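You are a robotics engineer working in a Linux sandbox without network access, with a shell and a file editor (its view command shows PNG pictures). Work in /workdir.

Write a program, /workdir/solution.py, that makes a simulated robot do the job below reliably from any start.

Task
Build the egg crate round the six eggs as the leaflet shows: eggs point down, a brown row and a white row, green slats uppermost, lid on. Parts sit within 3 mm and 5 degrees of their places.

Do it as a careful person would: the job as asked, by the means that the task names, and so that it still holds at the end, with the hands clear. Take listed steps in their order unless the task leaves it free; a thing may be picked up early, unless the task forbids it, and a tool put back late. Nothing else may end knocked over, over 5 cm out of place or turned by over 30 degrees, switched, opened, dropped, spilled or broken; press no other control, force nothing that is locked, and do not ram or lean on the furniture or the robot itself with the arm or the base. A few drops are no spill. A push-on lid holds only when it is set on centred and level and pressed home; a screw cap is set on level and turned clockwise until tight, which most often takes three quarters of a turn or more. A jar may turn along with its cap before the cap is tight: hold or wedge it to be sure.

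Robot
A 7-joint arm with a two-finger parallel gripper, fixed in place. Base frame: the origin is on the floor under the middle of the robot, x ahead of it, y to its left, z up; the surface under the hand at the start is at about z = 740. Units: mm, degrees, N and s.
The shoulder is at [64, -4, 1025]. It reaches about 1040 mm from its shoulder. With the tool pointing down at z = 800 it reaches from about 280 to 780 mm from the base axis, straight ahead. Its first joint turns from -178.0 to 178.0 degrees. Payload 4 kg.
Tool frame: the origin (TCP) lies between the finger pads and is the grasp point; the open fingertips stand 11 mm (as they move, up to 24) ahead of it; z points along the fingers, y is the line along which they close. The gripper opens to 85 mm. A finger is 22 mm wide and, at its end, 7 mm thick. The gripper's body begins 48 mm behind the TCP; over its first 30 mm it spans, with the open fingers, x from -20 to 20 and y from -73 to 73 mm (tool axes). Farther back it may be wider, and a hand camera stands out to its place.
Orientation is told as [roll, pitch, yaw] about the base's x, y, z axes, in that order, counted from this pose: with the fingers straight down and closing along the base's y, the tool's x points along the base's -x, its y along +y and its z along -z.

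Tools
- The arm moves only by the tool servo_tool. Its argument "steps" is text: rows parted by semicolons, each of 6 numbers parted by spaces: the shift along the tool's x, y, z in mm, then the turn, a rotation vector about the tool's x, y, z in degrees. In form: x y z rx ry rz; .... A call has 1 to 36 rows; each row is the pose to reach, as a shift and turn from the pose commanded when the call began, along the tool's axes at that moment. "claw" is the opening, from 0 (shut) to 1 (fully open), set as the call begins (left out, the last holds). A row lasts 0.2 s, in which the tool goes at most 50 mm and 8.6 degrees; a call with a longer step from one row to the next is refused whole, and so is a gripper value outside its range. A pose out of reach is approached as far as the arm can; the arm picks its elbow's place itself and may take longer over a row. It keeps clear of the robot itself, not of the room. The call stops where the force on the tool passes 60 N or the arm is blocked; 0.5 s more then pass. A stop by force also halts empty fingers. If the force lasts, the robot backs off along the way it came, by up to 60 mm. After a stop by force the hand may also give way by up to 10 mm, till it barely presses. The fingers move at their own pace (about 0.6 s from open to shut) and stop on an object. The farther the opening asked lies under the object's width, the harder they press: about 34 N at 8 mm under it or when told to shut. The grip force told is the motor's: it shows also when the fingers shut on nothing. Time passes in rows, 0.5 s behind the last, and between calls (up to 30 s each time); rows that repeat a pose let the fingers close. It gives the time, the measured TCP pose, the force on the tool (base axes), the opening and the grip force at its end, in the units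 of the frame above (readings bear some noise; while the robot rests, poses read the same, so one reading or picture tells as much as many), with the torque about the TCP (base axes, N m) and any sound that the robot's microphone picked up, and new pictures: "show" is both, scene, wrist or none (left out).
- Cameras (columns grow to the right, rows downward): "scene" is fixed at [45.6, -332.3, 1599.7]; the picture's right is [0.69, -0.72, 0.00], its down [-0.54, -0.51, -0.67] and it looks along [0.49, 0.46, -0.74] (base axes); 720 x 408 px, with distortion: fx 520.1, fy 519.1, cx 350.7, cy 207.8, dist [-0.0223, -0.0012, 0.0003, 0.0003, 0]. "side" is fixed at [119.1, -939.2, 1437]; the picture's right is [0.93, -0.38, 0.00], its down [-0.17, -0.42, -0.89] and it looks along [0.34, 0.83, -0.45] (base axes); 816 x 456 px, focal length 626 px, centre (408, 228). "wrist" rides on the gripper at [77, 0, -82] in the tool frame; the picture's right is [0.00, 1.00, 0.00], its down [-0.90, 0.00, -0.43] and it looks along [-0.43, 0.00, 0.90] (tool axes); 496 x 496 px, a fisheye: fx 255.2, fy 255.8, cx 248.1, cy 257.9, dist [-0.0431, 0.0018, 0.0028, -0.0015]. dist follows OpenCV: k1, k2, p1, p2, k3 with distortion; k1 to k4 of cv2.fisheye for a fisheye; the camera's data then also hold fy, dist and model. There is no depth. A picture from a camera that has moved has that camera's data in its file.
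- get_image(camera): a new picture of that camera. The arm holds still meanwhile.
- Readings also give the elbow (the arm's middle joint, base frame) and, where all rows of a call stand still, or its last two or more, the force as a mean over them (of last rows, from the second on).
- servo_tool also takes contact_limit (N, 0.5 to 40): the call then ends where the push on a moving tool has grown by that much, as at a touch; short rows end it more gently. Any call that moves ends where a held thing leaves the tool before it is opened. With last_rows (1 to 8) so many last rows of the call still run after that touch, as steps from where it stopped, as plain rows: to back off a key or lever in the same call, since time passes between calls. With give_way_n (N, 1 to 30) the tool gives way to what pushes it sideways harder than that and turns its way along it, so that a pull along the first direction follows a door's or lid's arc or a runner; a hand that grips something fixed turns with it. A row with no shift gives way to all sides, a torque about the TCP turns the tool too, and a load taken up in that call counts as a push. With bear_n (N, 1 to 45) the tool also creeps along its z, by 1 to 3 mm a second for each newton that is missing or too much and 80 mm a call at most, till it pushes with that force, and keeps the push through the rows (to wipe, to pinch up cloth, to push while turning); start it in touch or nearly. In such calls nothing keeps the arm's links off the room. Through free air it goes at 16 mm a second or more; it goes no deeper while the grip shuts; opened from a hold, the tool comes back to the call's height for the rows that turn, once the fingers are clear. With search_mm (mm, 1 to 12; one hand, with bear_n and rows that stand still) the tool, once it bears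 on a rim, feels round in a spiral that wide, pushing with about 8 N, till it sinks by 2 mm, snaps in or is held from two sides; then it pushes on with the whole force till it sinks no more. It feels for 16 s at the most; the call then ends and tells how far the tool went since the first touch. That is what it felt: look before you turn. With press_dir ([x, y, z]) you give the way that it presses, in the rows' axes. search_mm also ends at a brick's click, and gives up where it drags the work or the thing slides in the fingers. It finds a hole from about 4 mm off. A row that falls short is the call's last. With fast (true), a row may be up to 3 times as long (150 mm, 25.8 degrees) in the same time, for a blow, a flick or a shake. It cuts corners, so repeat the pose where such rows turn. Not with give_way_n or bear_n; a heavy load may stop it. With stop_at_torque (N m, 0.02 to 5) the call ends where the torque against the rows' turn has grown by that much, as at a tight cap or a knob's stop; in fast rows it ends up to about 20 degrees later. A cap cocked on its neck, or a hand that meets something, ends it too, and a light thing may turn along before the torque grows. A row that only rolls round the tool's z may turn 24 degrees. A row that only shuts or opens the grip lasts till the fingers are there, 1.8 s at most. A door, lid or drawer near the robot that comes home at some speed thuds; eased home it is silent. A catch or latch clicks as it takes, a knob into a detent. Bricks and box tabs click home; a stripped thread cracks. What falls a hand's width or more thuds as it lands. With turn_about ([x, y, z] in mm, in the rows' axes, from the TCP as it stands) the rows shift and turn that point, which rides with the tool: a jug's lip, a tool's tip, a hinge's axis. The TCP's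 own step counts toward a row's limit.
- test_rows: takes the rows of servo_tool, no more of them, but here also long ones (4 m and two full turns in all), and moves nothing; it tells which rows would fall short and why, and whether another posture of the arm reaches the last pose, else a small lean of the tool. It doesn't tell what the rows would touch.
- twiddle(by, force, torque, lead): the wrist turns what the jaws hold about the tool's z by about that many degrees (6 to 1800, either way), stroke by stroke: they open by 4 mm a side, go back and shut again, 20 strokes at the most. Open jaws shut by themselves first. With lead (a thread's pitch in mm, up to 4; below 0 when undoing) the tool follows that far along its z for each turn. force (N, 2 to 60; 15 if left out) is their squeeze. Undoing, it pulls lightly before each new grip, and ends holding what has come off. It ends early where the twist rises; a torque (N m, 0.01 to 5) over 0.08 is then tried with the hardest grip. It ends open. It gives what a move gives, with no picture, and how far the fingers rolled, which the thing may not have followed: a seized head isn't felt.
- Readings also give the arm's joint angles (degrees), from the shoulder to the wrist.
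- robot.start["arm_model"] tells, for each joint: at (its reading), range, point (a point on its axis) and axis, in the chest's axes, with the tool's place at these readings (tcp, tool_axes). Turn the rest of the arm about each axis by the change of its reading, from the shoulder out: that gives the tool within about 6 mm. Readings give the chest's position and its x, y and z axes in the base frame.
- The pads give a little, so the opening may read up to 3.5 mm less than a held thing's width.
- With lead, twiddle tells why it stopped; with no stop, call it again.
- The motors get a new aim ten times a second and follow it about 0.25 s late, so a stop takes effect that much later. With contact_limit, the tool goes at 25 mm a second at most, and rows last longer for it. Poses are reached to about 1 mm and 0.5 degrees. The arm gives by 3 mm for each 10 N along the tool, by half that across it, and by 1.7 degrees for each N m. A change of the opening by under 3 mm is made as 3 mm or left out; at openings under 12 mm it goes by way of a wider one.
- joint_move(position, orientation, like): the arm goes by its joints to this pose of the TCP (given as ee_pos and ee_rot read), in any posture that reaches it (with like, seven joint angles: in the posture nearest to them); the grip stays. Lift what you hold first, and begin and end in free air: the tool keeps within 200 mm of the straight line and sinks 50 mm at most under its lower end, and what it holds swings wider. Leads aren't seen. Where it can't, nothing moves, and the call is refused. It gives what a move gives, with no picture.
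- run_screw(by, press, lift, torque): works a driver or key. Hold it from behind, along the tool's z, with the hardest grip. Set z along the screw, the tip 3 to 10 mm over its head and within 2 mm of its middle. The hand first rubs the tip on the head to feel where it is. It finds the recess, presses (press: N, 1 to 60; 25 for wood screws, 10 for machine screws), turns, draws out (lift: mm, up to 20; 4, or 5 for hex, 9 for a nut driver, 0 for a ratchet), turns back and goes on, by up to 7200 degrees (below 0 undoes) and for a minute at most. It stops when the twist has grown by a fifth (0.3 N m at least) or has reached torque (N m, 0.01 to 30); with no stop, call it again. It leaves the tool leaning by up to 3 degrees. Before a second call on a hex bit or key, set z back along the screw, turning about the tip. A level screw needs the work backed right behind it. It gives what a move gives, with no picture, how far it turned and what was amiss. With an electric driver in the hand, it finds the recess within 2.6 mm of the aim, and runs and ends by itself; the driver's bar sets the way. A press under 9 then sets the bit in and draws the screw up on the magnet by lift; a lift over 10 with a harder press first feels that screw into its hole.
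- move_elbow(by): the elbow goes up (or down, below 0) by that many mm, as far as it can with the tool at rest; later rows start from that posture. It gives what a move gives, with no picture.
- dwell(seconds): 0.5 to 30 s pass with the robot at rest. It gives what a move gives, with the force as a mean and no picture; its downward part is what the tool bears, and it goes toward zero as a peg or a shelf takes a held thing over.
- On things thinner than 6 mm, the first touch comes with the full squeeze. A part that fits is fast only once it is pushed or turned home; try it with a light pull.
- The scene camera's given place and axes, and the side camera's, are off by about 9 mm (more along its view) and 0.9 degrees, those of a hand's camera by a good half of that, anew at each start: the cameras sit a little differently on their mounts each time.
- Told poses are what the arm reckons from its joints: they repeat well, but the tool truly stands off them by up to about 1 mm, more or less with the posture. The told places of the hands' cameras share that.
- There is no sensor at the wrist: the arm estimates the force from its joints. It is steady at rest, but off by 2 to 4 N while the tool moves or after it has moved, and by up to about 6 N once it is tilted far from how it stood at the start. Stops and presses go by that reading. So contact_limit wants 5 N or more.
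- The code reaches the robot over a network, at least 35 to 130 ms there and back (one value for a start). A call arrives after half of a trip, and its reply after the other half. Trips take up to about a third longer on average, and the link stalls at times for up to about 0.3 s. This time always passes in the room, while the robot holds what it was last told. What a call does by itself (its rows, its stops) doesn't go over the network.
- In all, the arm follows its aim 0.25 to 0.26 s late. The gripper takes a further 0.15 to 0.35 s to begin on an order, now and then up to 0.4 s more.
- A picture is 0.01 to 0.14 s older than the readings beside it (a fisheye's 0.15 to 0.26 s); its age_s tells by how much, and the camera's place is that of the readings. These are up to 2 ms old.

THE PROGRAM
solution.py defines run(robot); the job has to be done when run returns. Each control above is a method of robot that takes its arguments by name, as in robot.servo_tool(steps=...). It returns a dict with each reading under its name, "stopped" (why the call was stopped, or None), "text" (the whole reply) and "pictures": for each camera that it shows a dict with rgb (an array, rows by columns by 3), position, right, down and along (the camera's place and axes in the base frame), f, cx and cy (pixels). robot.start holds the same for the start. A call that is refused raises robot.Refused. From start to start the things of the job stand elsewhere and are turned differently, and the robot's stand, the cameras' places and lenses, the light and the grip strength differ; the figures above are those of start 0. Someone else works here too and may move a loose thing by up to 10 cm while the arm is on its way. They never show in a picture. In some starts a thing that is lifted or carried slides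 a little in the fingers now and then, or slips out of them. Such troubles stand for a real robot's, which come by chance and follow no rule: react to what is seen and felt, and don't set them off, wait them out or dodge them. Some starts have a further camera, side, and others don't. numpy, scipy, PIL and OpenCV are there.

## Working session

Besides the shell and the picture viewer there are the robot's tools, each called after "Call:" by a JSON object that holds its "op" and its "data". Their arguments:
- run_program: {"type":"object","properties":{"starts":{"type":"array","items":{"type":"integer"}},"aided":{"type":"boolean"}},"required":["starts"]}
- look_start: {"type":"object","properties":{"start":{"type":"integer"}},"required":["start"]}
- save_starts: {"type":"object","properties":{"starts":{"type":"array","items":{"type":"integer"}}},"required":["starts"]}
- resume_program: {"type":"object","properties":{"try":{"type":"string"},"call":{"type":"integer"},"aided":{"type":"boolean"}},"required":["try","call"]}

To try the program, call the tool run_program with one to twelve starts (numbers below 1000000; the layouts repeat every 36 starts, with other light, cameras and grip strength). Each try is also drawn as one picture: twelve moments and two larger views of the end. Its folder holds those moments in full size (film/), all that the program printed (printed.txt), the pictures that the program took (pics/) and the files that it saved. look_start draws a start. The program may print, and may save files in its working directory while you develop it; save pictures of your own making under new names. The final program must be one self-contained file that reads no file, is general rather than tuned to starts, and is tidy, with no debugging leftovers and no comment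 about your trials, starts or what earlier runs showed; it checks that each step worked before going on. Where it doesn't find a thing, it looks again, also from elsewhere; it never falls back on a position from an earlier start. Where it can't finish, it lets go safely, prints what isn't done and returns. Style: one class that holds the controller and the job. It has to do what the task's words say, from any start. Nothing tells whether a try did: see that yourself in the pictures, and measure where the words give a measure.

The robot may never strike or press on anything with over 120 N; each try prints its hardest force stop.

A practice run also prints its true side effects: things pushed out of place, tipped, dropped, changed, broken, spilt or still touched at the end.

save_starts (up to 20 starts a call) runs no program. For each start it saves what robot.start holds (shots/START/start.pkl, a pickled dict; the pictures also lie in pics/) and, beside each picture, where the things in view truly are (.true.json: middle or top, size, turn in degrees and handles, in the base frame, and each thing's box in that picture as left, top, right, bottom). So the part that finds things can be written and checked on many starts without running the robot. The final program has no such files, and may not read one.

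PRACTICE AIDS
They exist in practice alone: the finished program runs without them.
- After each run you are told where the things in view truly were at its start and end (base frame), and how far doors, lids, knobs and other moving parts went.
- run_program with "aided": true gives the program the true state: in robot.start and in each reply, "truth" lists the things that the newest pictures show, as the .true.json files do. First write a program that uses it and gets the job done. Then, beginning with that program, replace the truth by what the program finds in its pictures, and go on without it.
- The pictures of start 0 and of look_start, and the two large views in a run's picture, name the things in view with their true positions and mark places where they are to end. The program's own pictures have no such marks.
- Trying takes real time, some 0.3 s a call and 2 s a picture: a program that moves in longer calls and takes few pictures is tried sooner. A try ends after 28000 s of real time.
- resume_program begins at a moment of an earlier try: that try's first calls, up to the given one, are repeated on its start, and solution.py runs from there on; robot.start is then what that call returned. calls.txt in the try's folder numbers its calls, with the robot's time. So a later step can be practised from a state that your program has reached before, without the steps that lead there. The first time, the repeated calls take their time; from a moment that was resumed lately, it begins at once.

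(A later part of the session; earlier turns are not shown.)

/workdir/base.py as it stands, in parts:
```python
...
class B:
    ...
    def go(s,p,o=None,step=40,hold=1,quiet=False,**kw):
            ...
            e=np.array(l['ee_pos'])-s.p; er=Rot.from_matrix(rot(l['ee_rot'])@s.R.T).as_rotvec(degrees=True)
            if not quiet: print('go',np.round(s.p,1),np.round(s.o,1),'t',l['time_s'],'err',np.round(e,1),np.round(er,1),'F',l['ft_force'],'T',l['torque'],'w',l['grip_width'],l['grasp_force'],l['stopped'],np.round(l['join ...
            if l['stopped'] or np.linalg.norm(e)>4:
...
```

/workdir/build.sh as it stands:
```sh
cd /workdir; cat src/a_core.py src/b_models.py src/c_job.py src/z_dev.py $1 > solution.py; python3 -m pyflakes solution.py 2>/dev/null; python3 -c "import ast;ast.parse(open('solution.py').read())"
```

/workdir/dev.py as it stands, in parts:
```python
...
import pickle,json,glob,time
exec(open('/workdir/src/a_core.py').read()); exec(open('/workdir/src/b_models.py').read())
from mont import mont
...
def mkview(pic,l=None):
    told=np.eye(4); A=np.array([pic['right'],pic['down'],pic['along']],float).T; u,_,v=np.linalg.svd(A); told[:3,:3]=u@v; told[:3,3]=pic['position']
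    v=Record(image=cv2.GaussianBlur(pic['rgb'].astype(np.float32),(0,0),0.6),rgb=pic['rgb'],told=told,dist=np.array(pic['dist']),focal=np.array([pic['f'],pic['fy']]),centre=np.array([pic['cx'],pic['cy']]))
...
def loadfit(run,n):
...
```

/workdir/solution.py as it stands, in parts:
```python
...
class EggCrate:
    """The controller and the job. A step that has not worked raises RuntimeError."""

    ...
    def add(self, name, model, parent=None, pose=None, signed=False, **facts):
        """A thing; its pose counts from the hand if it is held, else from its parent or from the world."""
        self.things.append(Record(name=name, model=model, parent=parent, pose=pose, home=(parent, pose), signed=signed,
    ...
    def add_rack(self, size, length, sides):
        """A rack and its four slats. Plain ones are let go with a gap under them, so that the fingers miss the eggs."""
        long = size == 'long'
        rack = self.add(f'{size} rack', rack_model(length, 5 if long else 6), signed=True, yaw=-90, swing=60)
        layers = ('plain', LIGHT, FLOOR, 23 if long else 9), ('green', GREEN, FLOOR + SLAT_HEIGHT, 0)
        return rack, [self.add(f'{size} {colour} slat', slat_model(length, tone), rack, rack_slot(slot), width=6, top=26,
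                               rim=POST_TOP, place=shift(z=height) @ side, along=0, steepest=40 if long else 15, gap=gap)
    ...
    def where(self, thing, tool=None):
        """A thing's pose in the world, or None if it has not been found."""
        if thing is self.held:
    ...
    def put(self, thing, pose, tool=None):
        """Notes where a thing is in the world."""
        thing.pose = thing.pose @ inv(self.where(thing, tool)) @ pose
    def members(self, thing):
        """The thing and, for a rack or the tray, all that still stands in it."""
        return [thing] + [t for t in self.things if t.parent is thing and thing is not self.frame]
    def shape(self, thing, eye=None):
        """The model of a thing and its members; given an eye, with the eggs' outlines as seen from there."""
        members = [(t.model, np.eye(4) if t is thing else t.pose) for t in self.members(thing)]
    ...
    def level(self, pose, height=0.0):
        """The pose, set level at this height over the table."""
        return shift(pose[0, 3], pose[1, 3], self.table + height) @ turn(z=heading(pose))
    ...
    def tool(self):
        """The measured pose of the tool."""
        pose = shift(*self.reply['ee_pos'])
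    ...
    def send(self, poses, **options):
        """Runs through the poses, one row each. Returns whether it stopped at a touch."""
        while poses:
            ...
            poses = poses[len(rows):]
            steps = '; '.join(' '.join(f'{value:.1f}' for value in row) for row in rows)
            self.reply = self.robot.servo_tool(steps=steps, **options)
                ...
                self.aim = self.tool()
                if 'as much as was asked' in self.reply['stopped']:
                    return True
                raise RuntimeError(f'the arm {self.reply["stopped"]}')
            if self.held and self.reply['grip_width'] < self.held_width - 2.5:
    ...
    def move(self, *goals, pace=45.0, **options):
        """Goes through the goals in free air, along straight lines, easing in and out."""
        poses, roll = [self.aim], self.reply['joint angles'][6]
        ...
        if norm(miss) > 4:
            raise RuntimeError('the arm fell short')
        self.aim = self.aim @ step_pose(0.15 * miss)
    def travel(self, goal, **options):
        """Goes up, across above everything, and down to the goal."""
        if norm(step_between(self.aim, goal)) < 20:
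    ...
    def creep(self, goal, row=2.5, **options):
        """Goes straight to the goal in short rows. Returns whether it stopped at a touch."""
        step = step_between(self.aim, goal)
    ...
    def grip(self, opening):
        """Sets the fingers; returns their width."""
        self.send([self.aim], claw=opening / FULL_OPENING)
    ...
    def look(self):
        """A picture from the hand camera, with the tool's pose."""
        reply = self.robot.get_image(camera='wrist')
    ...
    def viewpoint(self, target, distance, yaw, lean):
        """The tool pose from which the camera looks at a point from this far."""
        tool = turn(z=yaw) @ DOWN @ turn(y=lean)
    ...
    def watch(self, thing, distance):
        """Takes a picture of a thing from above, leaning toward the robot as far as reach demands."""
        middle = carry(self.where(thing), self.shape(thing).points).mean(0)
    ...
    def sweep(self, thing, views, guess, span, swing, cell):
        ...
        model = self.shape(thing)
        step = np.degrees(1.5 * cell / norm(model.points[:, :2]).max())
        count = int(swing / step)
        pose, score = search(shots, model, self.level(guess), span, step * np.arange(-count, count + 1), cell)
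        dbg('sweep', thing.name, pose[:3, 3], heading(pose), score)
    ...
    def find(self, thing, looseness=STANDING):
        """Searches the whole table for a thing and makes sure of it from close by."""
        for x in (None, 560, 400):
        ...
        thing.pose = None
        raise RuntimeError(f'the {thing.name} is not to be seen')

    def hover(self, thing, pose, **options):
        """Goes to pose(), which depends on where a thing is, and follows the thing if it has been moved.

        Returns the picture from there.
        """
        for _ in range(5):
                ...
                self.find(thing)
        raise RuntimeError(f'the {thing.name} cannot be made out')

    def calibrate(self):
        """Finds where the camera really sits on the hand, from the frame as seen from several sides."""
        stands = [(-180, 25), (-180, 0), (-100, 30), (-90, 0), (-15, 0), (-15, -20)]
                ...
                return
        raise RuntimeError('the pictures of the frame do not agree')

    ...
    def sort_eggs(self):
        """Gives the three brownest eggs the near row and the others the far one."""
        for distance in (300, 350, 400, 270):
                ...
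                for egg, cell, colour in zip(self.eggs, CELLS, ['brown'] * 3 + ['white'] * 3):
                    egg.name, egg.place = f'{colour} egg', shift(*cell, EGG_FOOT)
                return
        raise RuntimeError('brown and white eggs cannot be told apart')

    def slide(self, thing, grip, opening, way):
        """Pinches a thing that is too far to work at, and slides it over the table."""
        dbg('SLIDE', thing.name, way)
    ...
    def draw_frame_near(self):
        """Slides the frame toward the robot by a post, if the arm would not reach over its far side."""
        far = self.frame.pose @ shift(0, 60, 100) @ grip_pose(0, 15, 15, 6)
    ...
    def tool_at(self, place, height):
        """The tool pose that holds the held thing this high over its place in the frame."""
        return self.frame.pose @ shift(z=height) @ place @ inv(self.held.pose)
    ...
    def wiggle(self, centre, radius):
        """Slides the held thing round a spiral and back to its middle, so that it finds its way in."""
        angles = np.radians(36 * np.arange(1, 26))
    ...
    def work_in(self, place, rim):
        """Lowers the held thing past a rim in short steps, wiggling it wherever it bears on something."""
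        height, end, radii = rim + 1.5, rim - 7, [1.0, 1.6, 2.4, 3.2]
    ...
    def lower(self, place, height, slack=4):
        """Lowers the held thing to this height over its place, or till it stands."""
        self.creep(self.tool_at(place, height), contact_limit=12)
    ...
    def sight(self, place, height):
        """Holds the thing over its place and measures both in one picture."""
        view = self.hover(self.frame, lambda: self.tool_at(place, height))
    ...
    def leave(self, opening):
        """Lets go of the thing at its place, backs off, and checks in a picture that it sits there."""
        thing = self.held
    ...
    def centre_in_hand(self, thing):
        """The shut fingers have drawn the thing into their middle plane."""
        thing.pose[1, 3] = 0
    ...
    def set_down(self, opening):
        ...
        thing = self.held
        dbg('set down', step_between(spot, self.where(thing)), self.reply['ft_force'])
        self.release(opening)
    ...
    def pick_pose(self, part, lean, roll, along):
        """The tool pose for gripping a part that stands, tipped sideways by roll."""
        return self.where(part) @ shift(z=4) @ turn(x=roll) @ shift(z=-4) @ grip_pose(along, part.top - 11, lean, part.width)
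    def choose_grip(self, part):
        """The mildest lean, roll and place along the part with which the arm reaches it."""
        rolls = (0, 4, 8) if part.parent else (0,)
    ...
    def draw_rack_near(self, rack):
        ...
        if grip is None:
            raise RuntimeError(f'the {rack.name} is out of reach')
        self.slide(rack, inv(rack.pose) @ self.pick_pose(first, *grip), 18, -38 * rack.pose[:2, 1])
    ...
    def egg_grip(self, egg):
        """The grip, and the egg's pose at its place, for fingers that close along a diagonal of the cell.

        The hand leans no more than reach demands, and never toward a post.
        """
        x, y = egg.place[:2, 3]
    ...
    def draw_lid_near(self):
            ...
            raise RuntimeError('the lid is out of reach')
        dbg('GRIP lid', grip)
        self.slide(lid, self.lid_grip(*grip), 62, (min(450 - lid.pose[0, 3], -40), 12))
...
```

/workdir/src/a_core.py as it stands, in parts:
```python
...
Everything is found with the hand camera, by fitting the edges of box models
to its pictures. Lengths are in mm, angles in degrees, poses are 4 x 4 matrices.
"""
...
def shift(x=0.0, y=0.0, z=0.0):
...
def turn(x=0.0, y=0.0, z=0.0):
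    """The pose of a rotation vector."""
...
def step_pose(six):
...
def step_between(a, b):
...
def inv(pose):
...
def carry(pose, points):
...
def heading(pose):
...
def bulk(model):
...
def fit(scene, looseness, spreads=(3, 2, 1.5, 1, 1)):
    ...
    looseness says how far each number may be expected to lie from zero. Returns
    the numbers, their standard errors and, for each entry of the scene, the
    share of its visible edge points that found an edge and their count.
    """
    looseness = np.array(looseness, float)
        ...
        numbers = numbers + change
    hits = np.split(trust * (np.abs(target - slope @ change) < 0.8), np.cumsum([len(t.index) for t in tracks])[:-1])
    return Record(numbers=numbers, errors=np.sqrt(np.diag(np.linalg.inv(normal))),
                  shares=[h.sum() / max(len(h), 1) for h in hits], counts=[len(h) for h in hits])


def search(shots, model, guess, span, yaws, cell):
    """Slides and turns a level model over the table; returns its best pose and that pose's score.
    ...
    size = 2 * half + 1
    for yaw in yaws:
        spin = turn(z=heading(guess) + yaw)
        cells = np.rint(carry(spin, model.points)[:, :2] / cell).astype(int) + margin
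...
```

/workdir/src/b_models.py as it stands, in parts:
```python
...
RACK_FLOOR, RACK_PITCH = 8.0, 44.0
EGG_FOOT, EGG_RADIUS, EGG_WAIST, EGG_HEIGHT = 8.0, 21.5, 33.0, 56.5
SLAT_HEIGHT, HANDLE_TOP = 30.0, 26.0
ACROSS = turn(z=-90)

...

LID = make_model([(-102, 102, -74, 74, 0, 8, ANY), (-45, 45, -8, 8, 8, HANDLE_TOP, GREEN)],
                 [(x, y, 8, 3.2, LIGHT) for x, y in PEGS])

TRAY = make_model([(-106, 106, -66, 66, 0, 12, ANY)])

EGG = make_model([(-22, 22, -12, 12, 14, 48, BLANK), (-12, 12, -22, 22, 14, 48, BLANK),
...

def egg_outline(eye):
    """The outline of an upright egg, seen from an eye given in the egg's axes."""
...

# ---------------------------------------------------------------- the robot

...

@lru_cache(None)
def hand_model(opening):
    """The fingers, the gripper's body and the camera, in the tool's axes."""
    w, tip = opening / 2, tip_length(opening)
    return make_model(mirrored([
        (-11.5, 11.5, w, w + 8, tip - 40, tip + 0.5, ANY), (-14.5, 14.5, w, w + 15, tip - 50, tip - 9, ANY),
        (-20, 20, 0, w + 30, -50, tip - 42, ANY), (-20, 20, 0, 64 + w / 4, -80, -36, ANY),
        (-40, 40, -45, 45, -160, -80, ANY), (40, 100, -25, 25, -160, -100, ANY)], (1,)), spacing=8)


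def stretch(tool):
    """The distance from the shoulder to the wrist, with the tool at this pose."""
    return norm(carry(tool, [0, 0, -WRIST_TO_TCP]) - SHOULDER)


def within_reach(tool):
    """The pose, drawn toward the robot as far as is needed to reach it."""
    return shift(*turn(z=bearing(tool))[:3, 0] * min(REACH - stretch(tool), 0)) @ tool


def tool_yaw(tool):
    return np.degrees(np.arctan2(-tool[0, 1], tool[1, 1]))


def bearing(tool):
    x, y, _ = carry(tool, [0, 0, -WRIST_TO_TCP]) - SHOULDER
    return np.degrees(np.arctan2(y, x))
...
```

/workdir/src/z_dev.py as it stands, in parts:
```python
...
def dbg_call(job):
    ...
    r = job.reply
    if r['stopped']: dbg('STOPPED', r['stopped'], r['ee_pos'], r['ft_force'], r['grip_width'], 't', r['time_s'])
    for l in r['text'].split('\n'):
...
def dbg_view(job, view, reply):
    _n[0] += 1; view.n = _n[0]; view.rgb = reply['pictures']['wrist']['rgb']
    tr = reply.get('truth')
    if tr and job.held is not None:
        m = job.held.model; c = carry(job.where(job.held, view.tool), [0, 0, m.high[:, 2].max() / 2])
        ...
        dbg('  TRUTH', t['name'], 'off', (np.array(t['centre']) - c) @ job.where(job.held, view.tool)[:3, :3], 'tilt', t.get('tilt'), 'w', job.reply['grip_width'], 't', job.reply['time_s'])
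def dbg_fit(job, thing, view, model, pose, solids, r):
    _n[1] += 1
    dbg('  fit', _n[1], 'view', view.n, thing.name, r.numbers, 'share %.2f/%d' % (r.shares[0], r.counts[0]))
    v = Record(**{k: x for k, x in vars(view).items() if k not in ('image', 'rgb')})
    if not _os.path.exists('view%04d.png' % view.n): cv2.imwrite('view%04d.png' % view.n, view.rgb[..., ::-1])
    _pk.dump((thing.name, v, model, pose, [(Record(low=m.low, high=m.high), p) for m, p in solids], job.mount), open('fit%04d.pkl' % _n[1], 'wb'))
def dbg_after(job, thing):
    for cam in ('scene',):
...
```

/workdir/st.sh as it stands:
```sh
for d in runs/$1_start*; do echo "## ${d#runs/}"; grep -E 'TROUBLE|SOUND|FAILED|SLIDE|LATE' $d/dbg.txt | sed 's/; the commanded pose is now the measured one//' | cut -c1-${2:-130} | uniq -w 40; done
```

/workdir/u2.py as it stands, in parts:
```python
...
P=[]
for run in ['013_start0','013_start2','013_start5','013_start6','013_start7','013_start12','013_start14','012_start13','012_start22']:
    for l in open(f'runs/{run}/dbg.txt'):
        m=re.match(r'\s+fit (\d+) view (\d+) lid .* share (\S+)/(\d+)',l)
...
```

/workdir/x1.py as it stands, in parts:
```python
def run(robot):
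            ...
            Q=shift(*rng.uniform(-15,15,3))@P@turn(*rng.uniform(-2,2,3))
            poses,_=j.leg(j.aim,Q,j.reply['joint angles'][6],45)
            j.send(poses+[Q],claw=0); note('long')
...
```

View /workdir/v/m.png

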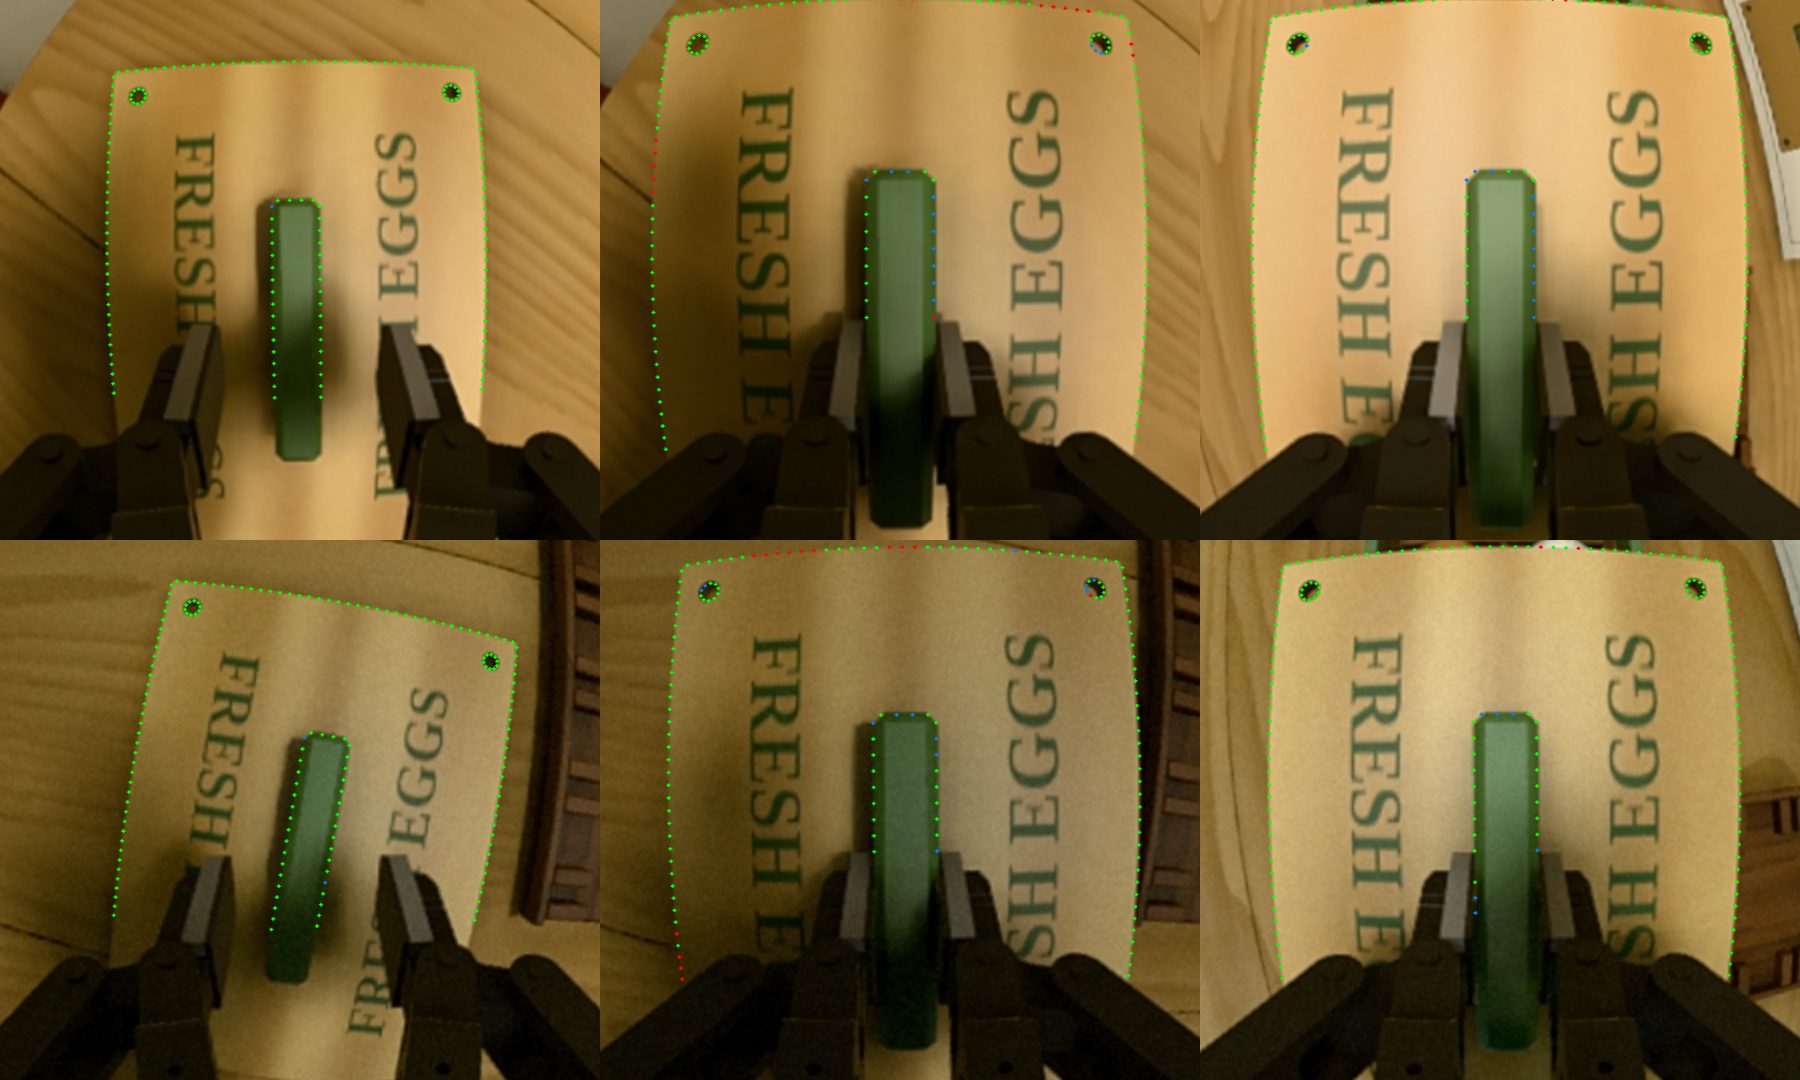

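```bash
cd /workdir && for f in runs/01*/dbg.txt; do grep -B4 'STOPPED.*left the tool' $f | grep -E 'gripped|STOPPED|move' | sed "s#^#${f:5:11} #; s/the held thing left the tool; the commanded pose is now the measured one//" | cut -c1-150; done; echo; for f in runs/01*/dbg.txt; do python3 - $f <<'E'
import sys,re
import numpy as np
cur=None;prev=None
for l in open(sys.argv[1]):
    if l.startswith('====='): cur=l[6:].strip(); prev=None
    m=re.match(r'\s+TRUTH (.*) off \[(.*)\] tilt (\S+) w (\S+) t (\S+)',l)
    if m and cur and m.group(1).split()[-1] in cur:
        o=np.array(m.group(2).split(),float); tilt=float(m.group(3))
        if np.abs(o).max()<30 and (np.abs(o).max()>2.2 or (tilt>1.5 and 'egg' not in cur)): print(sys.argv[1][5:16],cur,o,tilt,m.group(5))
E
done
```

```text
011_start4/ gripped long plain slat 5.9 35.2 [-0.02  0.31  0.29 -0.08 -0.07 -0.19]
011_start4/ move [531.01 467.96 830.4 ] -94 err [-0.03  0.3  -0.42 -0.08 -0.07 -0.19] st 615 t 381.3
011_start4/ STOPPED stopped in row 6:  [539.8, 431.2, 888.9] [-0.4, 0.9, -0.9] 0.0 t 382.9
012_start4/ gripped long plain slat 5.9 35.5 [ 0.15  0.25 -0.14  0.05 -0.32  0.01]
012_start4/ move [485.48 471.37 830.77] -94 err [ 0.68  0.07 -0.47  0.05 -0.32  0.01] st 583 t 354.4
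012_start4/ STOPPED stopped in row 1:  [486.2, 471.7, 836.5] [-1.5, 0.4, -1.1] 0.0 t 355.0
013_start0/ move [ 568.66 -117.07  816.95] 167 err [ 0.4   0.24 -0.25 -0.17 -0.1   0.08] st 532 t 208.9
013_start0/ gripped brown egg 41.6 10.8 [ 0.16 -0.08 -0.61  0.05  0.11 -0.03]
013_start0/ STOPPED stopped in row 6:  [568.8, -116.4, 856.8] [-0.3, -1.7, 0.1] 38.0 t 214.2
013_start0/ move [548.1   31.79 800.62] -86 err [-0.34 -0.02  0.14 -0.05 -0.11 -0.09] st 502 t 389.1
013_start0/ gripped short plain slat 6.0 32.9 [-0.35  0.56 -0.51 -0.07 -0.1   0.02]
013_start0/ STOPPED stopped in row 5:  [547.7, 32.1, 824.3] [-1.9, -0.2, 0.7] 0.0 t 393.5
013_start13 move [534.67 465.   800.98] -87 err [-0.07  0.03 -0.14 -0.02 -0.24 -0.08] st 619 t 351.4
013_start13 gripped long plain slat 6.0 32.7 [-0.38 -0.08  0.4  -0.02 -0.2  -0.17]
013_start13 STOPPED stopped in row 5:  [534.8, 465.0, 821.3] [0.6, -0.7, 1.4] 0.0 t 356.1
013_start14 move [432.01 706.24 772.12] -147 err [24.2  -0.06 -4.13 -0.02  2.24  0.54] st 596 t 610.9
013_start14 STOPPED stopped in row 3:  [432.2, 706.4, 801.2] [0.5, -0.1, -0.9] 0.0 t 612.0
013_start2/ move [608.36 456.83 800.21] -85 err [ 0.11 -0.25  0.35  0.02 -0.23  0.14] st 675 t 489.9
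013_start2/ gripped long green slat 6.0 30.4 [-0.37  0.08  0.78  0.01 -0.2   0.12]
013_start2/ STOPPED stopped in row 5:  [608.2, 457.0, 822.9] [1.0, -1.1, -1.3] 0.0 t 494.7
013_start2/ move [628.27  38.29 800.56] -91 err [-0.1   0.13  0.45 -0.17  0.2   0.08] st 574 t 562.6
013_start2/ gripped short green slat 6.0 30.8 [ 0.11  0.02  0.55 -0.22  0.17 -0.03]
013_start2/ STOPPED stopped in row 6:  [628.2, 38.5, 827.5] [1.0, -0.3, -0.1] 0.0 t 567.4

011_start4/ cross divider 158.2 [-0.04  0.08  0.34] 4.0 171.3
012_start12 long green slat 493.6 [0.44 0.16 0.98] 4.0 503.6
012_start13 long divider 86.3 [-1.17  0.45  0.19] 8.0 99.5
012_start13 long green slat 500.5 [ 0.37 -0.44 -2.33] 0.0 515.2
012_start13 short green slat 526.0 [ 0.1  -0.1  -2.84] 0.0 536.0
012_start13 short green slat 526.0 [ 0.57  0.08 -2.43] 0.0 541.5
012_start13 short green slat 526.0 [ 0.07 -0.26 -3.13] 0.0 542.7
012_start22 long divider 86.6 [-2.61 -0.46  0.1 ] 0.0 113.5
012_start22 brown egg 217.6 [ 0.85  0.09 -2.65] 0.0 246.2
012_start22 brown egg 262.3 [ 1.22 -0.12 -2.72] 0.0 278.3
012_start22 brown egg 262.3 [ 0.71 -0.13 -2.52] 0.0 282.1
012_start22 brown egg 262.3 [ 0.48 -0.49 -2.43] 0.0 283.9
012_start22 white egg 317.5 [ 0.57 -0.59 -2.63] 0.0 328.1
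012_start4/ cross divider 126.0 [ 0.19 -0.43 -1.11] 2.0 142.1
012_start4/ cross divider 126.0 [-0.53  0.14 -1.02] 2.0 144.1
012_start4/ cross divider 153.8 [-0.14  0.67  0.83] 4.0 167.0
013_start0/ long divider 83.3 [0.41 0.33 0.  ] 4.0 95.9
013_start0/ cross divider 143.3 [0.85 0.07 1.17] 4.0 155.8
013_start0/ cross divider 143.3 [ 0.87  0.46 -1.17] 3.0 161.2
013_start0/ cross divider 143.3 [ 1.02  0.35 -1.61] 3.0 163.2
013_start1/ long divider 84.7 [-1.19  1.62 -1.21] 8.0 97.7
013_start1/ white egg 268.1 [-0.97  1.29 -2.22] 0.0 286.9
013_start12 long divider 86.8 [ 0.5  -0.08 -1.19] 8.0 113.2
013_start12 brown egg 198.3 [ 1.    0.22 -2.42] 0.0 210.0
013_start12 brown egg 198.3 [ 0.46 -0.16 -2.31] 0.0 220.2
013_start12 white egg 280.1 [ 0.74  0.25 -2.44] 0.0 298.6
013_start13 long divider 84.5 [-0.5   0.1   0.48] 7.0 97.3
013_start13 long green slat 483.2 [ 0.41  0.45 -2.29] 0.0 499.0
013_start14 brown egg 238.1 [-0.65 -0.33 -2.3 ] 1.0 258.1
013_start2/ long divider 87.0 [-0.4   0.5   0.33] 4.0 100.3
013_start2/ cross divider 129.2 [ 0.63 -0.08 -1.8 ] 3.0 145.5
013_start2/ cross divider 129.2 [ 0.47 -0.66 -0.89] 3.0 147.6
013_start2/ short plain slat 449.4 [-0.87  0.41 -4.11] 0.0 468.3
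013_start2/ short plain slat 449.4 [-0.57 -0.54 -3.92] 0.0 469.6
013_start2/ short green slat 603.9 [-0.61 -0.26 -2.38] 0.0 624.0
013_start5/ long green slat 484.9 [ 0.41 -0.46  2.21] 0.0 498.6
013_start7/ long divider 84.5 [-0.75  0.17 -0.29] 8.0 97.2
013_start7/ white egg 249.6 [ 0.24 -0.35 -2.36] 0.0 264.1
013_start7/ white egg 249.6 [ 0.69 -0.04 -2.36] 0.0 268.6
013_start7/ white egg 249.6 [ 0.34 -0.59 -2.45] 0.0 270.4
```

```bash
cd /workdir && python3 - <<'E'
import re,glob,numpy as np
from collections import defaultdict
np.set_printoptions(suppress=True,precision=1,linewidth=170)
G=defaultdict(list);D=defaultdict(list)
for f in glob.glob('runs/013_*/dbg.txt'):
    cur=None
    for l in open(f):
        if l.startswith('====='): cur=' '.join(l.split()[1:-1])
        m=re.match(r'LEFT (.*) \[(.*)\] (\S+) (\S+)',l)
        if m: G[m.group(1)].append(np.r_[np.array(m.group(2).split(),float),100*float(m.group(3)),float(m.group(4))])
        m=re.match(r'down \[(.*?)\]',l)
        if m: D[cur].append(np.array(m.group(1).split(),float))
for k,v in G.items(): v=np.array(v); print(k,len(v),'\n  min',v.min(0),'\n  max',v.max(0),'\n  down z',np.sort(np.array(D[k])[:,2])[[0,1,-2,-1]])
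E
grep -h 'after .* egg' runs/01*/dbg.txt | awk '{print $NF}' | tr '\n' ' '; grep -h 'GRIP .*\(slat\|divider\)' runs/01[23]*/dbg.txt | sed 's/np.float64//' | sort | uniq -c | sort -k3,5 | awk '{$1=$1};1' | tr '\n' ';' | sed 's/GRIP //g'
```

```text
long divider 9 
  min [ -0.2  -0.6  -1.2  -0.   -0.5  -0.1  46.  121. ] 
  max [  0.2   0.6   1.2   0.    0.2   0.8  72.  176. ] 
  down z [-0.1 -0.1  0.4  1.1]
cross divider 18 
  min [ -0.2  -0.9  -1.   -0.   -0.1  -0.6  50.  105. ] 
  max [  0.4   0.    0.3   0.    0.3   0.7  85.  132. ] 
  down z [-0.4 -0.4  1.5  1.8]
brown egg 26 
  min [-1.  -1.2 -1.1 -0.1 -0.9 -0.  60.  53. ] 
  max [ 0.2  1.5  2.4  0.1  0.3 -0.  92.  60. ] 
  down z [-0.4 -0.1  1.9  2.2]
white egg 26 
  min [-1.1 -1.7  0.5 -0.  -1.   0.  81.  52. ] 
  max [  0.    0.2   3.    0.1  -0.1   0.  100.   60. ] 
  down z [-0.3 -0.2  1.7  2. ]
long plain slat 16 
  min [ -0.4  -0.6  -0.9  -0.1  -0.4  -0.4  65.  128. ] 
  max [  0.5   0.4   1.    0.1   0.4   0.3  98.  210. ] 
  down z [22.7 22.7 23.2 23.3]
short plain slat 16 
  min [-0.3 -0.7 -1.2 -0.1 -0.4 -0.4 65.  94. ] 
  max [  0.7   0.5   1.    0.1   0.9   0.2  90.  152. ] 
  down z [8.4 8.4 9.1 9.3]
long green slat 16 
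  min [ -0.5  -0.7  -2.2  -0.1  -0.6  -0.6  71.  114. ] 
  max [  0.6   0.3   1.1   0.1   0.3   0.6  96.  189. ] 
  down z [-0.8 -0.6  0.6  2.8]
short green slat 15 
  min [-0.4 -0.5 -0.9 -0.1 -0.6 -0.3 68.  86. ] 
  max [  0.5   0.4   0.6   0.1   0.5   0.5  96.  146. ] 
  down z [-0.9 -0.7  2.5 14.4]
4 0 0 0 4 0 0 0 0 0 0 0 12 2 0 6 12 2 0 6 12 2 0 6 12 2 0 6 12 2 0 6 0 0 5 0 1 3 5 0 1 3 5 0 1 3 5 0 0 0 0 0 0 0 0 0 0 0 0 0 0 0 0 0 0 0 0 0 0 0 1 1 0 0 1 1 0 0 2 1 0 0 3 1 0 0 3 1 0 0 3 1 0 24 0 0 5 1 5 0 2 cross divider (15, 4, 22);24 cross divider (15, 0, 22);2 long divider (15, 0, 0);1 long divider (20, 0, 0);1 long divider (20, 4, 0);3 long divider (20, 8, 0);1 long divider (25, 0, 0);1 long divider (25, 4, 0);1 long divider (25, 8, 0);1 long divider (35, 8, (48.0));1 long divider (50, 0, (48.0));1 long green slat (30, 0, 0);1 long green slat (35, 4, 0);2 long green slat (25, 0, 0);4 long green slat (20, 0, 0);19 long green slat (15, 0, 0);27 long plain slat (15, 0, 0);25 short green slat (15, 0, 0);25 short plain slat (15, 0, 0);
```

```bash
cd /workdir && cp -r src src_bak2 && python3 - <<'E'
from sub import sub
sub('src/b_models.py',[
("SLAT_HEIGHT, HANDLE_TOP = 30.0, 26.0","SLAT_HEIGHT, LID_THICKNESS, HANDLE_TOP = 30.0, 8.0, 32.0"),
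("""LID = make_model([(-102, 102, -74, 74, 0, 8, ANY), (-45, 45, -8, 8, 8, HANDLE_TOP, GREEN)],
                 [(x, y, 8, 3.2, LIGHT) for x, y in PEGS])

TRAY = make_model([(-106, 106, -66, 66, 0, 12, ANY)])
""","""LID = make_model([(-102, 102, -74, 74, 0, LID_THICKNESS, ANY), (-45, 45, -8, 8, LID_THICKNESS, 27, GREEN),
                  (-42, 42, -5, 5, 27, HANDLE_TOP, BLANK)], [(x, y, LID_THICKNESS, 3.2, LIGHT) for x, y in PEGS])

TRAY = make_model([(-104, 104, -64, 64, 0, FLOOR, ANY)], [(x, y, FLOOR, 15, LIGHT) for x, y in NESTS])
"""),
])
s=open('src/b_models.py').read()
a=s.index('def egg_outline'); b=s.index('# ---------------------------------------------------------------- the robot')
s=s[:a]+'''@lru_cache(None)
def egg_shell():
    """Points all over an egg that stands on its point, and their normals."""
    up, around = (np.ravel(a) for a in np.meshgrid(np.radians(range(-90, 91, 3)), np.radians(range(0, 360, 4))))
    sphere = np.stack([np.cos(up) * np.cos(around), np.cos(up) * np.sin(around), np.sin(up)], -1)
    axes = np.where(up[:, None] > 0, [EGG_RADIUS, EGG_RADIUS, EGG_HEIGHT - EGG_WAIST], [EGG_RADIUS, EGG_RADIUS, EGG_WAIST])
    return sphere * axes + [0, 0, EGG_WAIST], sphere / axes / norm(sphere / axes)[:, None]


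def egg_outline(eye):
    """The outline of an egg, seen from an eye given in the egg's axes."""
    points, normals = egg_shell()
    sight = [0, 0, EGG_WAIST] - eye
    sideways = np.linalg.svd([sight])[2][1:]
    around = np.radians(np.arange(0, 360, 6))
    flat = (points - eye) @ sideways.T / ((points - eye) @ sight)[:, None]
    outermost = (flat @ [np.cos(around), np.sin(around)]).argmax(0)
    points, normals = points[outermost], normals[outermost]
    tangent = np.cross(normals, eye - points)
    low = np.array([(-19, -7, 28), (-7, -19, 28), (-14, -14, 26), (-11, -11, 15), (-6, -6, 5)], float)
    high = np.array([(19, 7, 38), (7, 19, 38), (14, 14, 39), (11, 11, 47), (6, 6, 53)], float)
    return Record(low=low, high=high, points=points, tangent=tangent / norm(tangent)[:, None], out=normals,
                  up=0 * normals, tone=np.full(len(points), SHELL), top=np.ones(len(points), bool))


'''+s[b:]
open('src/b_models.py','w').write(s)
E
cat > u3.py <<'E'
from dev import *
import re
# egg shape check on stored views: tray fits with eggs, and eggs in the frame
out=[]
for run in ['013_start0','013_start2','013_start5','013_start6','013_start7','013_start12','013_start14']:
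    for l in open(f'runs/{run}/dbg.txt'):
        m=re.match(r'\s+fit (\d+) view (\d+) egg tray .* share (\S+)',l)
        if m and float(m.group(3))>0.45:
            v,M0,T,sol=loadfit(run,int(m.group(1)))
            if len(M0.low)<31: continue
            def shape(T): return joined([(TRAY,np.eye(4))]+[(egg_outline(carry(inv(T@shift(x,y,EGG_FOOT)),[0,0,0])),shift(x,y,EGG_FOOT)) for x,y in NESTS])
            M=shape(T); r=fit(lambda x:[(v,M,T@step_pose(x),sol)],(4,4,.5,.1,.1,2),(3,2,1.5,1,1)); T=T@step_pose(r.numbers)
            out.append((v,T,sol)); print(run,m.group(1),m.group(3),'->',round(r.shares[0],2),r.numbers)
# residual by height on the egg
R=[]
for v,T,sol in out:
    for k,(x,y) in enumerate(NESTS):
        P=T@shift(x,y,EGG_FOOT); M=egg_outline(carry(inv(P),[0,0,0]))
        s=sol+[(TRAY,T)]+[(EGG,T@shift(a,b,EGG_FOOT)) for a,b in NESTS if (a,b)!=(x,y)]
        t=edge_tracks(v,M,P,s,5); o,w=best_edges(t,2)
        for j,i in enumerate(t.index):
            if w[j]>.7:
                J=((project(v,carry(P,M.points[i]+0.1*M.out[i]))-t.pixels[j])@t.across[j])/0.1
                R.append((M.points[i,2],o[j]/J))
R=np.array(R)
for z in range(0,57,4):
    m=(R[:,0]>=z)&(R[:,0]<z+4)
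    if m.sum()>5: print(z,m.sum(),np.percentile(R[m,1],[25,50,75]))
E
python3 u3.py
```

```text
Traceback (most recent call last):
  File "/workdir/u3.py", line 8, in <module>
    if m and float(m.group(3))>0.45:
             ~~~~~^^^^^^^^^^^^
ValueError: could not convert string to float: '0.79/481'
```

```bash
cd /workdir && sed -i 's#share (\\S+)#share (\\S+)/#' u3.py && python3 u3.py
```

```text
013_start0 8 0.79 -> 0.84 [-0.06  0.14  0.25 -0.   -0.01  0.04]
013_start0 12 0.80 -> 0.86 [-0.08  0.1   0.15  0.   -0.02  0.01]
013_start0 40 0.74 -> 0.76 [ 0.03 -0.07 -0.05 -0.03  0.01  0.  ]
013_start2 8 0.82 -> 0.82 [-0.1   0.14  0.27  0.01 -0.01 -0.08]
013_start2 12 0.86 -> 0.88 [-0.23  0.06  0.27  0.01 -0.01  0.  ]
013_start2 40 0.63 -> 0.79 [ 0.17 -0.12  0.01 -0.    0.    0.14]
013_start5 8 0.79 -> 0.79 [-0.15  0.11  0.34  0.   -0.01 -0.01]
013_start5 12 0.82 -> 0.85 [-0.1   0.17  0.33  0.01 -0.02  0.02]
013_start5 40 0.65 -> 0.78 [-0.05  0.24 -0.15 -0.    0.02 -0.09]
013_start6 8 0.82 -> 0.82 [-0.16  0.32  0.44 -0.   -0.02  0.01]
013_start6 12 0.90 -> 0.89 [-0.15  0.26  0.33 -0.   -0.02  0.03]
013_start6 40 0.78 -> 0.75 [ 0.12  0.15 -0.26 -0.01  0.    0.02]
013_start7 8 0.78 -> 0.8 [-0.22  0.21  0.39  0.01 -0.02  0.01]
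013_start7 12 0.86 -> 0.85 [-0.28  0.23  0.32  0.01 -0.01 -0.05]
013_start7 40 0.69 -> 0.72 [ 0.09  0.2   0.12 -0.01  0.01  0.01]
013_start12 8 0.84 -> 0.85 [-0.1   0.09  0.25 -0.   -0.01 -0.04]
013_start12 12 0.85 -> 0.83 [-0.24  0.09  0.25 -0.   -0.   -0.03]
013_start12 41 0.70 -> 0.7 [0.05 0.15 0.15 0.   0.   0.03]
013_start14 8 0.80 -> 0.81 [-0.15 -0.03  0.14  0.   -0.01  0.01]
013_start14 12 0.79 -> 0.78 [-0.25 -0.03  0.23  0.    0.   -0.03]
013_start14 40 0.53 -> 0.64 [ 0.35  0.05  0.45 -0.01 -0.03  0.14]
013_start14 41 0.51 -> 0.65 [ 0.37  1.68  0.98 -0.01 -0.05 -0.29]
8 36 [-0.33 -0.15  0.05]
12 142 [-0.4  -0.1   0.06]
16 540 [-0.91 -0.41  0.06]
20 277 [-0.43 -0.09  0.18]
24 862 [-0.35 -0.1   0.13]
28 747 [-0.42 -0.15  0.11]
32 1180 [-0.36 -0.17  0.06]
36 1419 [-0.3  -0.09  0.22]
40 1046 [-0.18  0.06  0.33]
44 495 [0.05 0.21 0.42]
48 67 [-0.03  0.32  0.52]
```

```bash
cd /workdir && cat > src/c_job.py <<'E'
# ---------------------------------------------------------------- the job

# How far each of x, y, z, roll, pitch and yaw may be expected to be off in a fit.
STANDING, IN_SLOT, SET_IN = (4, 4, 0.5, 0.1, 0.1, 2), (0.5, 0.7, 0.1, 0.1, 0.1, 0.4), (1, 1, 3, 0.3, 1.5, 0.5)
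IN_HAND, SLID = (1, 0.5, 0.3, 0.2, 0.2, 0.3), (3, 0.5, 3, 0.3, 2, 0.5)
UNCALIBRATED, FALLEN = (8, 8, 15, 1.5, 1.5, 3), (6, 6, 6, 12, 6, 4)
# How far off, in pixels, edges are looked for in each round of a fit.
WIDE, NARROW = (6, 4, 3, 2, 1.5, 1, 1), (3, 2, 1.5, 1, 1)


class EggCrate:
    """The controller and the job. A step that has not worked raises RuntimeError."""

    def __init__(self, robot):
        self.robot = robot
        self.reply = robot.start
        self.aim = self.tool()
        self.told_mount = inv(self.aim) @ self.told_camera(robot.start['pictures']['wrist'])
        self.mount = self.told_mount
        self.table = TABLE
        self.views = []
        self.things = []
        self.held, self.held_width = None, 0
        self.frame = self.add('frame', FRAME, signed=True, yaw=-90, swing=90)
        self.lid = self.add('lid', LID, yaw=-135, swing=90, width=16, place=shift(z=LID_SEAT))
        self.tray = self.add('egg tray', TRAY, signed=True, yaw=0, swing=90)
        self.eggs = [self.add('egg', EGG, self.tray, shift(x, y, EGG_FOOT), width=2 * EGG_RADIUS, pivot=EGG_PIVOT)
                     for x, y in NESTS]
        self.long_rack, long_slats = self.add_rack('long', 165, [shift(y=60), shift(y=-60)])
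        self.short_rack, short_slats = self.add_rack('short', 109, [shift(x) @ ACROSS for x in (-88, 88)])
        self.slats = long_slats[:2] + short_slats[:2] + long_slats[2:] + short_slats[2:]
        self.dividers = [self.add('long divider', LONG_DIVIDER, self.long_rack, rack_slot(4), width=4, top=28, pivot=14,
                                  rim=FLOOR, place=shift(z=GROOVE), along=0, steepest=25, gap=0)]
        self.dividers += [self.add('cross divider', CROSS_DIVIDER, self.short_rack, rack_slot(slot), width=4, top=28,
                                   pivot=14, rim=GROOVE + 14, place=shift(x, 0, GROOVE) @ ACROSS, along=22, steepest=15,
                                   gap=0) for slot, x in ((4, -28), (5, 28))]

    # ------------------------------------------------------------ what is where

    def add(self, name, model, parent=None, pose=None, signed=False, pivot=0, **facts):
        """A thing; its pose counts from the hand if it is held, else from its parent or from the world."""
        self.things.append(Record(name=name, model=model, parent=parent, pose=pose, home=(parent, pose), signed=signed,
                                  pivot=pivot, fallen=False, done=False, **facts))
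        return self.things[-1]

    def add_rack(self, size, length, sides):
        """A rack and its four slats. Plain ones are let go with a gap under them, so that the fingers miss the eggs."""
        long = size == 'long'
        rack = self.add(f'{size} rack', rack_model(length, 5 if long else 6), signed=True, yaw=-90, swing=60)
        layers = ('plain', LIGHT, FLOOR, 23 if long else 9), ('green', GREEN, FLOOR + SLAT_HEIGHT, 0)
        return rack, [self.add(f'{size} {colour} slat', slat_model(length, tone), rack, rack_slot(slot), width=6, top=26,
                               pivot=SLAT_HEIGHT / 2, rim=POST_TOP, place=shift(z=height) @ side, along=0,
                               steepest=40 if long else 15, gap=gap)
                      for slot, ((colour, tone, height, gap), side) in enumerate(product(layers, sides))]

    def where(self, thing, tool=None):
        """A thing's pose in the world, or None if it has not been found."""
        if thing is self.held:
            return (self.tool() if tool is None else tool) @ thing.pose
        if thing.parent is None or thing.parent.pose is None:
            return None if thing.parent else thing.pose
        return thing.parent.pose @ thing.pose

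    def put(self, thing, pose, tool=None):
        """Notes where a thing is in the world."""
        thing.pose = thing.pose @ inv(self.where(thing, tool)) @ pose

    def members(self, thing):
        """The thing and, for a rack or the tray, all that still stands in it."""
        return [thing] + [t for t in self.things if t.parent is thing and thing is not self.frame]

    def shape(self, thing, eye=None):
        """The model of a thing and its members; given an eye, with the eggs' outlines as seen from there."""
        members = [(t.model, np.eye(4) if t is thing else t.pose) for t in self.members(thing)]
        return joined([(egg_outline(carry(inv(pose), eye)) if model is EGG and eye is not None else model, pose)
                       for model, pose in members])

    def others(self, thing, tool=None):
        """All else that has been found, as (model, pose)."""
        own = [id(t) for t in self.members(thing)]
        others = [(t.model, self.where(t, tool)) for t in self.things if id(t) not in own]
        return [solid for solid in others if solid[1] is not None]

    def level(self, pose, height=0.0):
        """The pose, set level at this height over the table."""
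        return shift(pose[0, 3], pose[1, 3], self.table + height) @ turn(z=heading(pose))

    # ------------------------------------------------------------ moving

    def tool(self):
        """The measured pose of the tool."""
        pose = shift(*self.reply['ee_pos'])
        pose[:3, :3] = Rotation.from_euler('xyz', self.reply['ee_rot'], degrees=True).as_matrix()
        return pose @ DOWN

    def send(self, poses, **options):
        """Runs through the poses, one row each. Returns whether it stopped at a touch."""
        while poses:
            rows = []
            for pose in poses[:36]:
                rows.append(np.round(step_between(self.aim, pose), 1))
                if norm(rows[-1][3:]) > 150:
                    break
            poses = poses[len(rows):]
            steps = '; '.join(' '.join(f'{value:.1f}' for value in row) for row in rows)
            try:
                self.reply = self.robot.servo_tool(steps=steps, **options)
            except self.robot.Refused as refusal:
                raise RuntimeError(f'a move was refused: {refusal}') from refusal
            self.aim = self.tool() if self.reply['stopped'] else self.aim @ step_pose(rows[-1])
            dbg_call(self)
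            if self.held and self.reply['grip_width'] < self.held_width - 2.5:
                self.held.pose, self.held.fallen, self.held = self.where(self.held), True, None
                raise RuntimeError('it has slipped out of the fingers')
            if self.reply['stopped']:
                if 'as much as was asked' in self.reply['stopped']:
                    return True
                raise RuntimeError(f'the arm {self.reply["stopped"]}')
        return False

    def move(self, *goals, pace=45.0, **options):
        """Goes through the goals in free air, along straight lines, easing in and out."""
        if stretch(goals[-1]) > REACH + 4:
            raise RuntimeError('the place is out of reach')
        poses, roll = [self.aim], self.reply['joint angles'][6]
        for goal in goals:
            start = poses[-1]
            swing = wrap(tool_yaw(goal) - tool_yaw(start))
            roll += swing - (bearing(goal) - bearing(start))
            swing, roll = swing + wrap(roll) - roll, wrap(roll)
            facing = shift(*-start[:3, 3]) @ start
            tilt = step_between(turn(z=swing) @ facing, goal)[3:]
            way = goal[:3, 3] - start[:3, 3]
            count = int(np.ceil(np.pi / 2 * max(norm(way) / pace, np.hypot(swing, norm(tilt)) / 7.5, 0.1)))
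            poses += [shift(*start[:3, 3] + s * way) @ turn(z=s * swing) @ facing @ turn(*s * tilt)
                      for s in (1 - np.cos(np.pi * np.arange(1, count + 1) / count)) / 2]
        self.send(poses[1:] + poses[-1:], **options)
        if norm(step_between(self.aim, self.tool())) > 2.5:
            dbg('LATE', step_between(self.aim, self.tool()), self.reply['text'][:600].replace('\n', ' | '))
            self.send([self.aim] * 8)
        miss = step_between(self.aim, self.tool())
        dbg('move', self.aim[:3, 3], round(tool_yaw(self.aim)), 'err', miss, 'st %.0f' % stretch(self.aim), 't', self.reply['time_s'])
        if norm(miss) > 4:
            raise RuntimeError('the arm fell short')
        self.aim = self.aim @ step_pose(0.15 * miss)

    def travel(self, goal, **options):
        """Goes up, across above everything, and down to the goal."""
        if norm(step_between(self.aim, goal)) < 20:
            return self.move(goal, **options)
        lifted = [within_reach(shift(z=self.table + TRAVEL_HEIGHT - pose[2, 3]) @ pose)
                  for pose in (self.aim, goal) if pose[2, 3] < self.table + TRAVEL_HEIGHT - 3]
        self.move(*lifted, goal, **options)

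    def withdraw(self, height=45):
        self.move(within_reach(shift(z=height) @ self.tool()), pace=15)

    def creep(self, goal, row=2.5, **options):
        """Goes straight to the goal in short rows. Returns whether it stopped at a touch."""
        step = step_between(self.aim, goal)
        count = int(np.ceil(max(norm(step[:3]) / row, norm(step[3:]) / 3, 1)))
        return self.send([self.aim @ step_pose(step * i / count) for i in range(1, count + 1)] + [goal], **options)

    def grip(self, opening):
        """Sets the fingers; returns their width."""
        self.send([self.aim], claw=opening / FULL_OPENING)
        return self.reply['grip_width']

    def seize(self, thing, pick, width, opening=0):
        """Comes down to the pick pose and shuts the fingers on a thing of this width."""
        self.creep(pick, contact_limit=10)
        found = self.grip(opening)
        dbg('gripped', thing.name, found, self.reply['grasp_force'], step_between(pick, self.tool()))
        if not width - 3.5 < found < width + 1.5 or self.reply['grasp_force'] < 2:
            self.grip(width + 12)
            thing.fallen = True
            raise RuntimeError('the fingers missed it')
        thing.pose, thing.parent, self.held = inv(self.tool()) @ self.where(thing), None, thing
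        self.held_width = found

    def release(self, opening):
        self.held.pose, self.held = self.where(self.held), None
        self.grip(opening)

    # ------------------------------------------------------------ seeing

    @staticmethod
    def told_camera(picture):
        pose = shift(*picture['position'])
        axes = np.array([picture['right'], picture['down'], picture['along']], float).T
        pose[:3, :3] = Rotation.from_matrix(axes).as_matrix()
        return pose

    def look(self):
        """A picture from the hand camera, with the tool's pose."""
        reply = self.robot.get_image(camera='wrist')
        picture = reply['pictures']['wrist']
        tool = self.told_camera(picture) @ inv(self.told_mount)
        tool[:3, 3] = self.reply['ee_pos']
        view = Record(image=cv2.GaussianBlur(picture['rgb'].astype(np.float32), (0, 0), 0.6), tool=tool,
                      hand=hand_model(round(self.reply['grip_width'])), dist=np.array(picture['dist']),
                      focal=np.array([picture['f'], picture['fy']]), centre=np.array([picture['cx'], picture['cy']]))
        dbg_view(self, view, reply)
        return view

    def viewpoint(self, target, distance, yaw, lean):
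        """The tool pose from which the camera looks at a point from this far."""
        tool = turn(z=yaw) @ DOWN @ turn(y=lean)
        return shift(*(target - carry(tool @ self.mount, [0, 0, distance]))) @ tool

    def watch(self, thing, distance):
        """Takes a picture of a thing from above, leaning toward the robot as far as reach demands."""
        middle = carry(self.where(thing), self.shape(thing).points).mean(0)
        yaw = bearing(shift(*middle))
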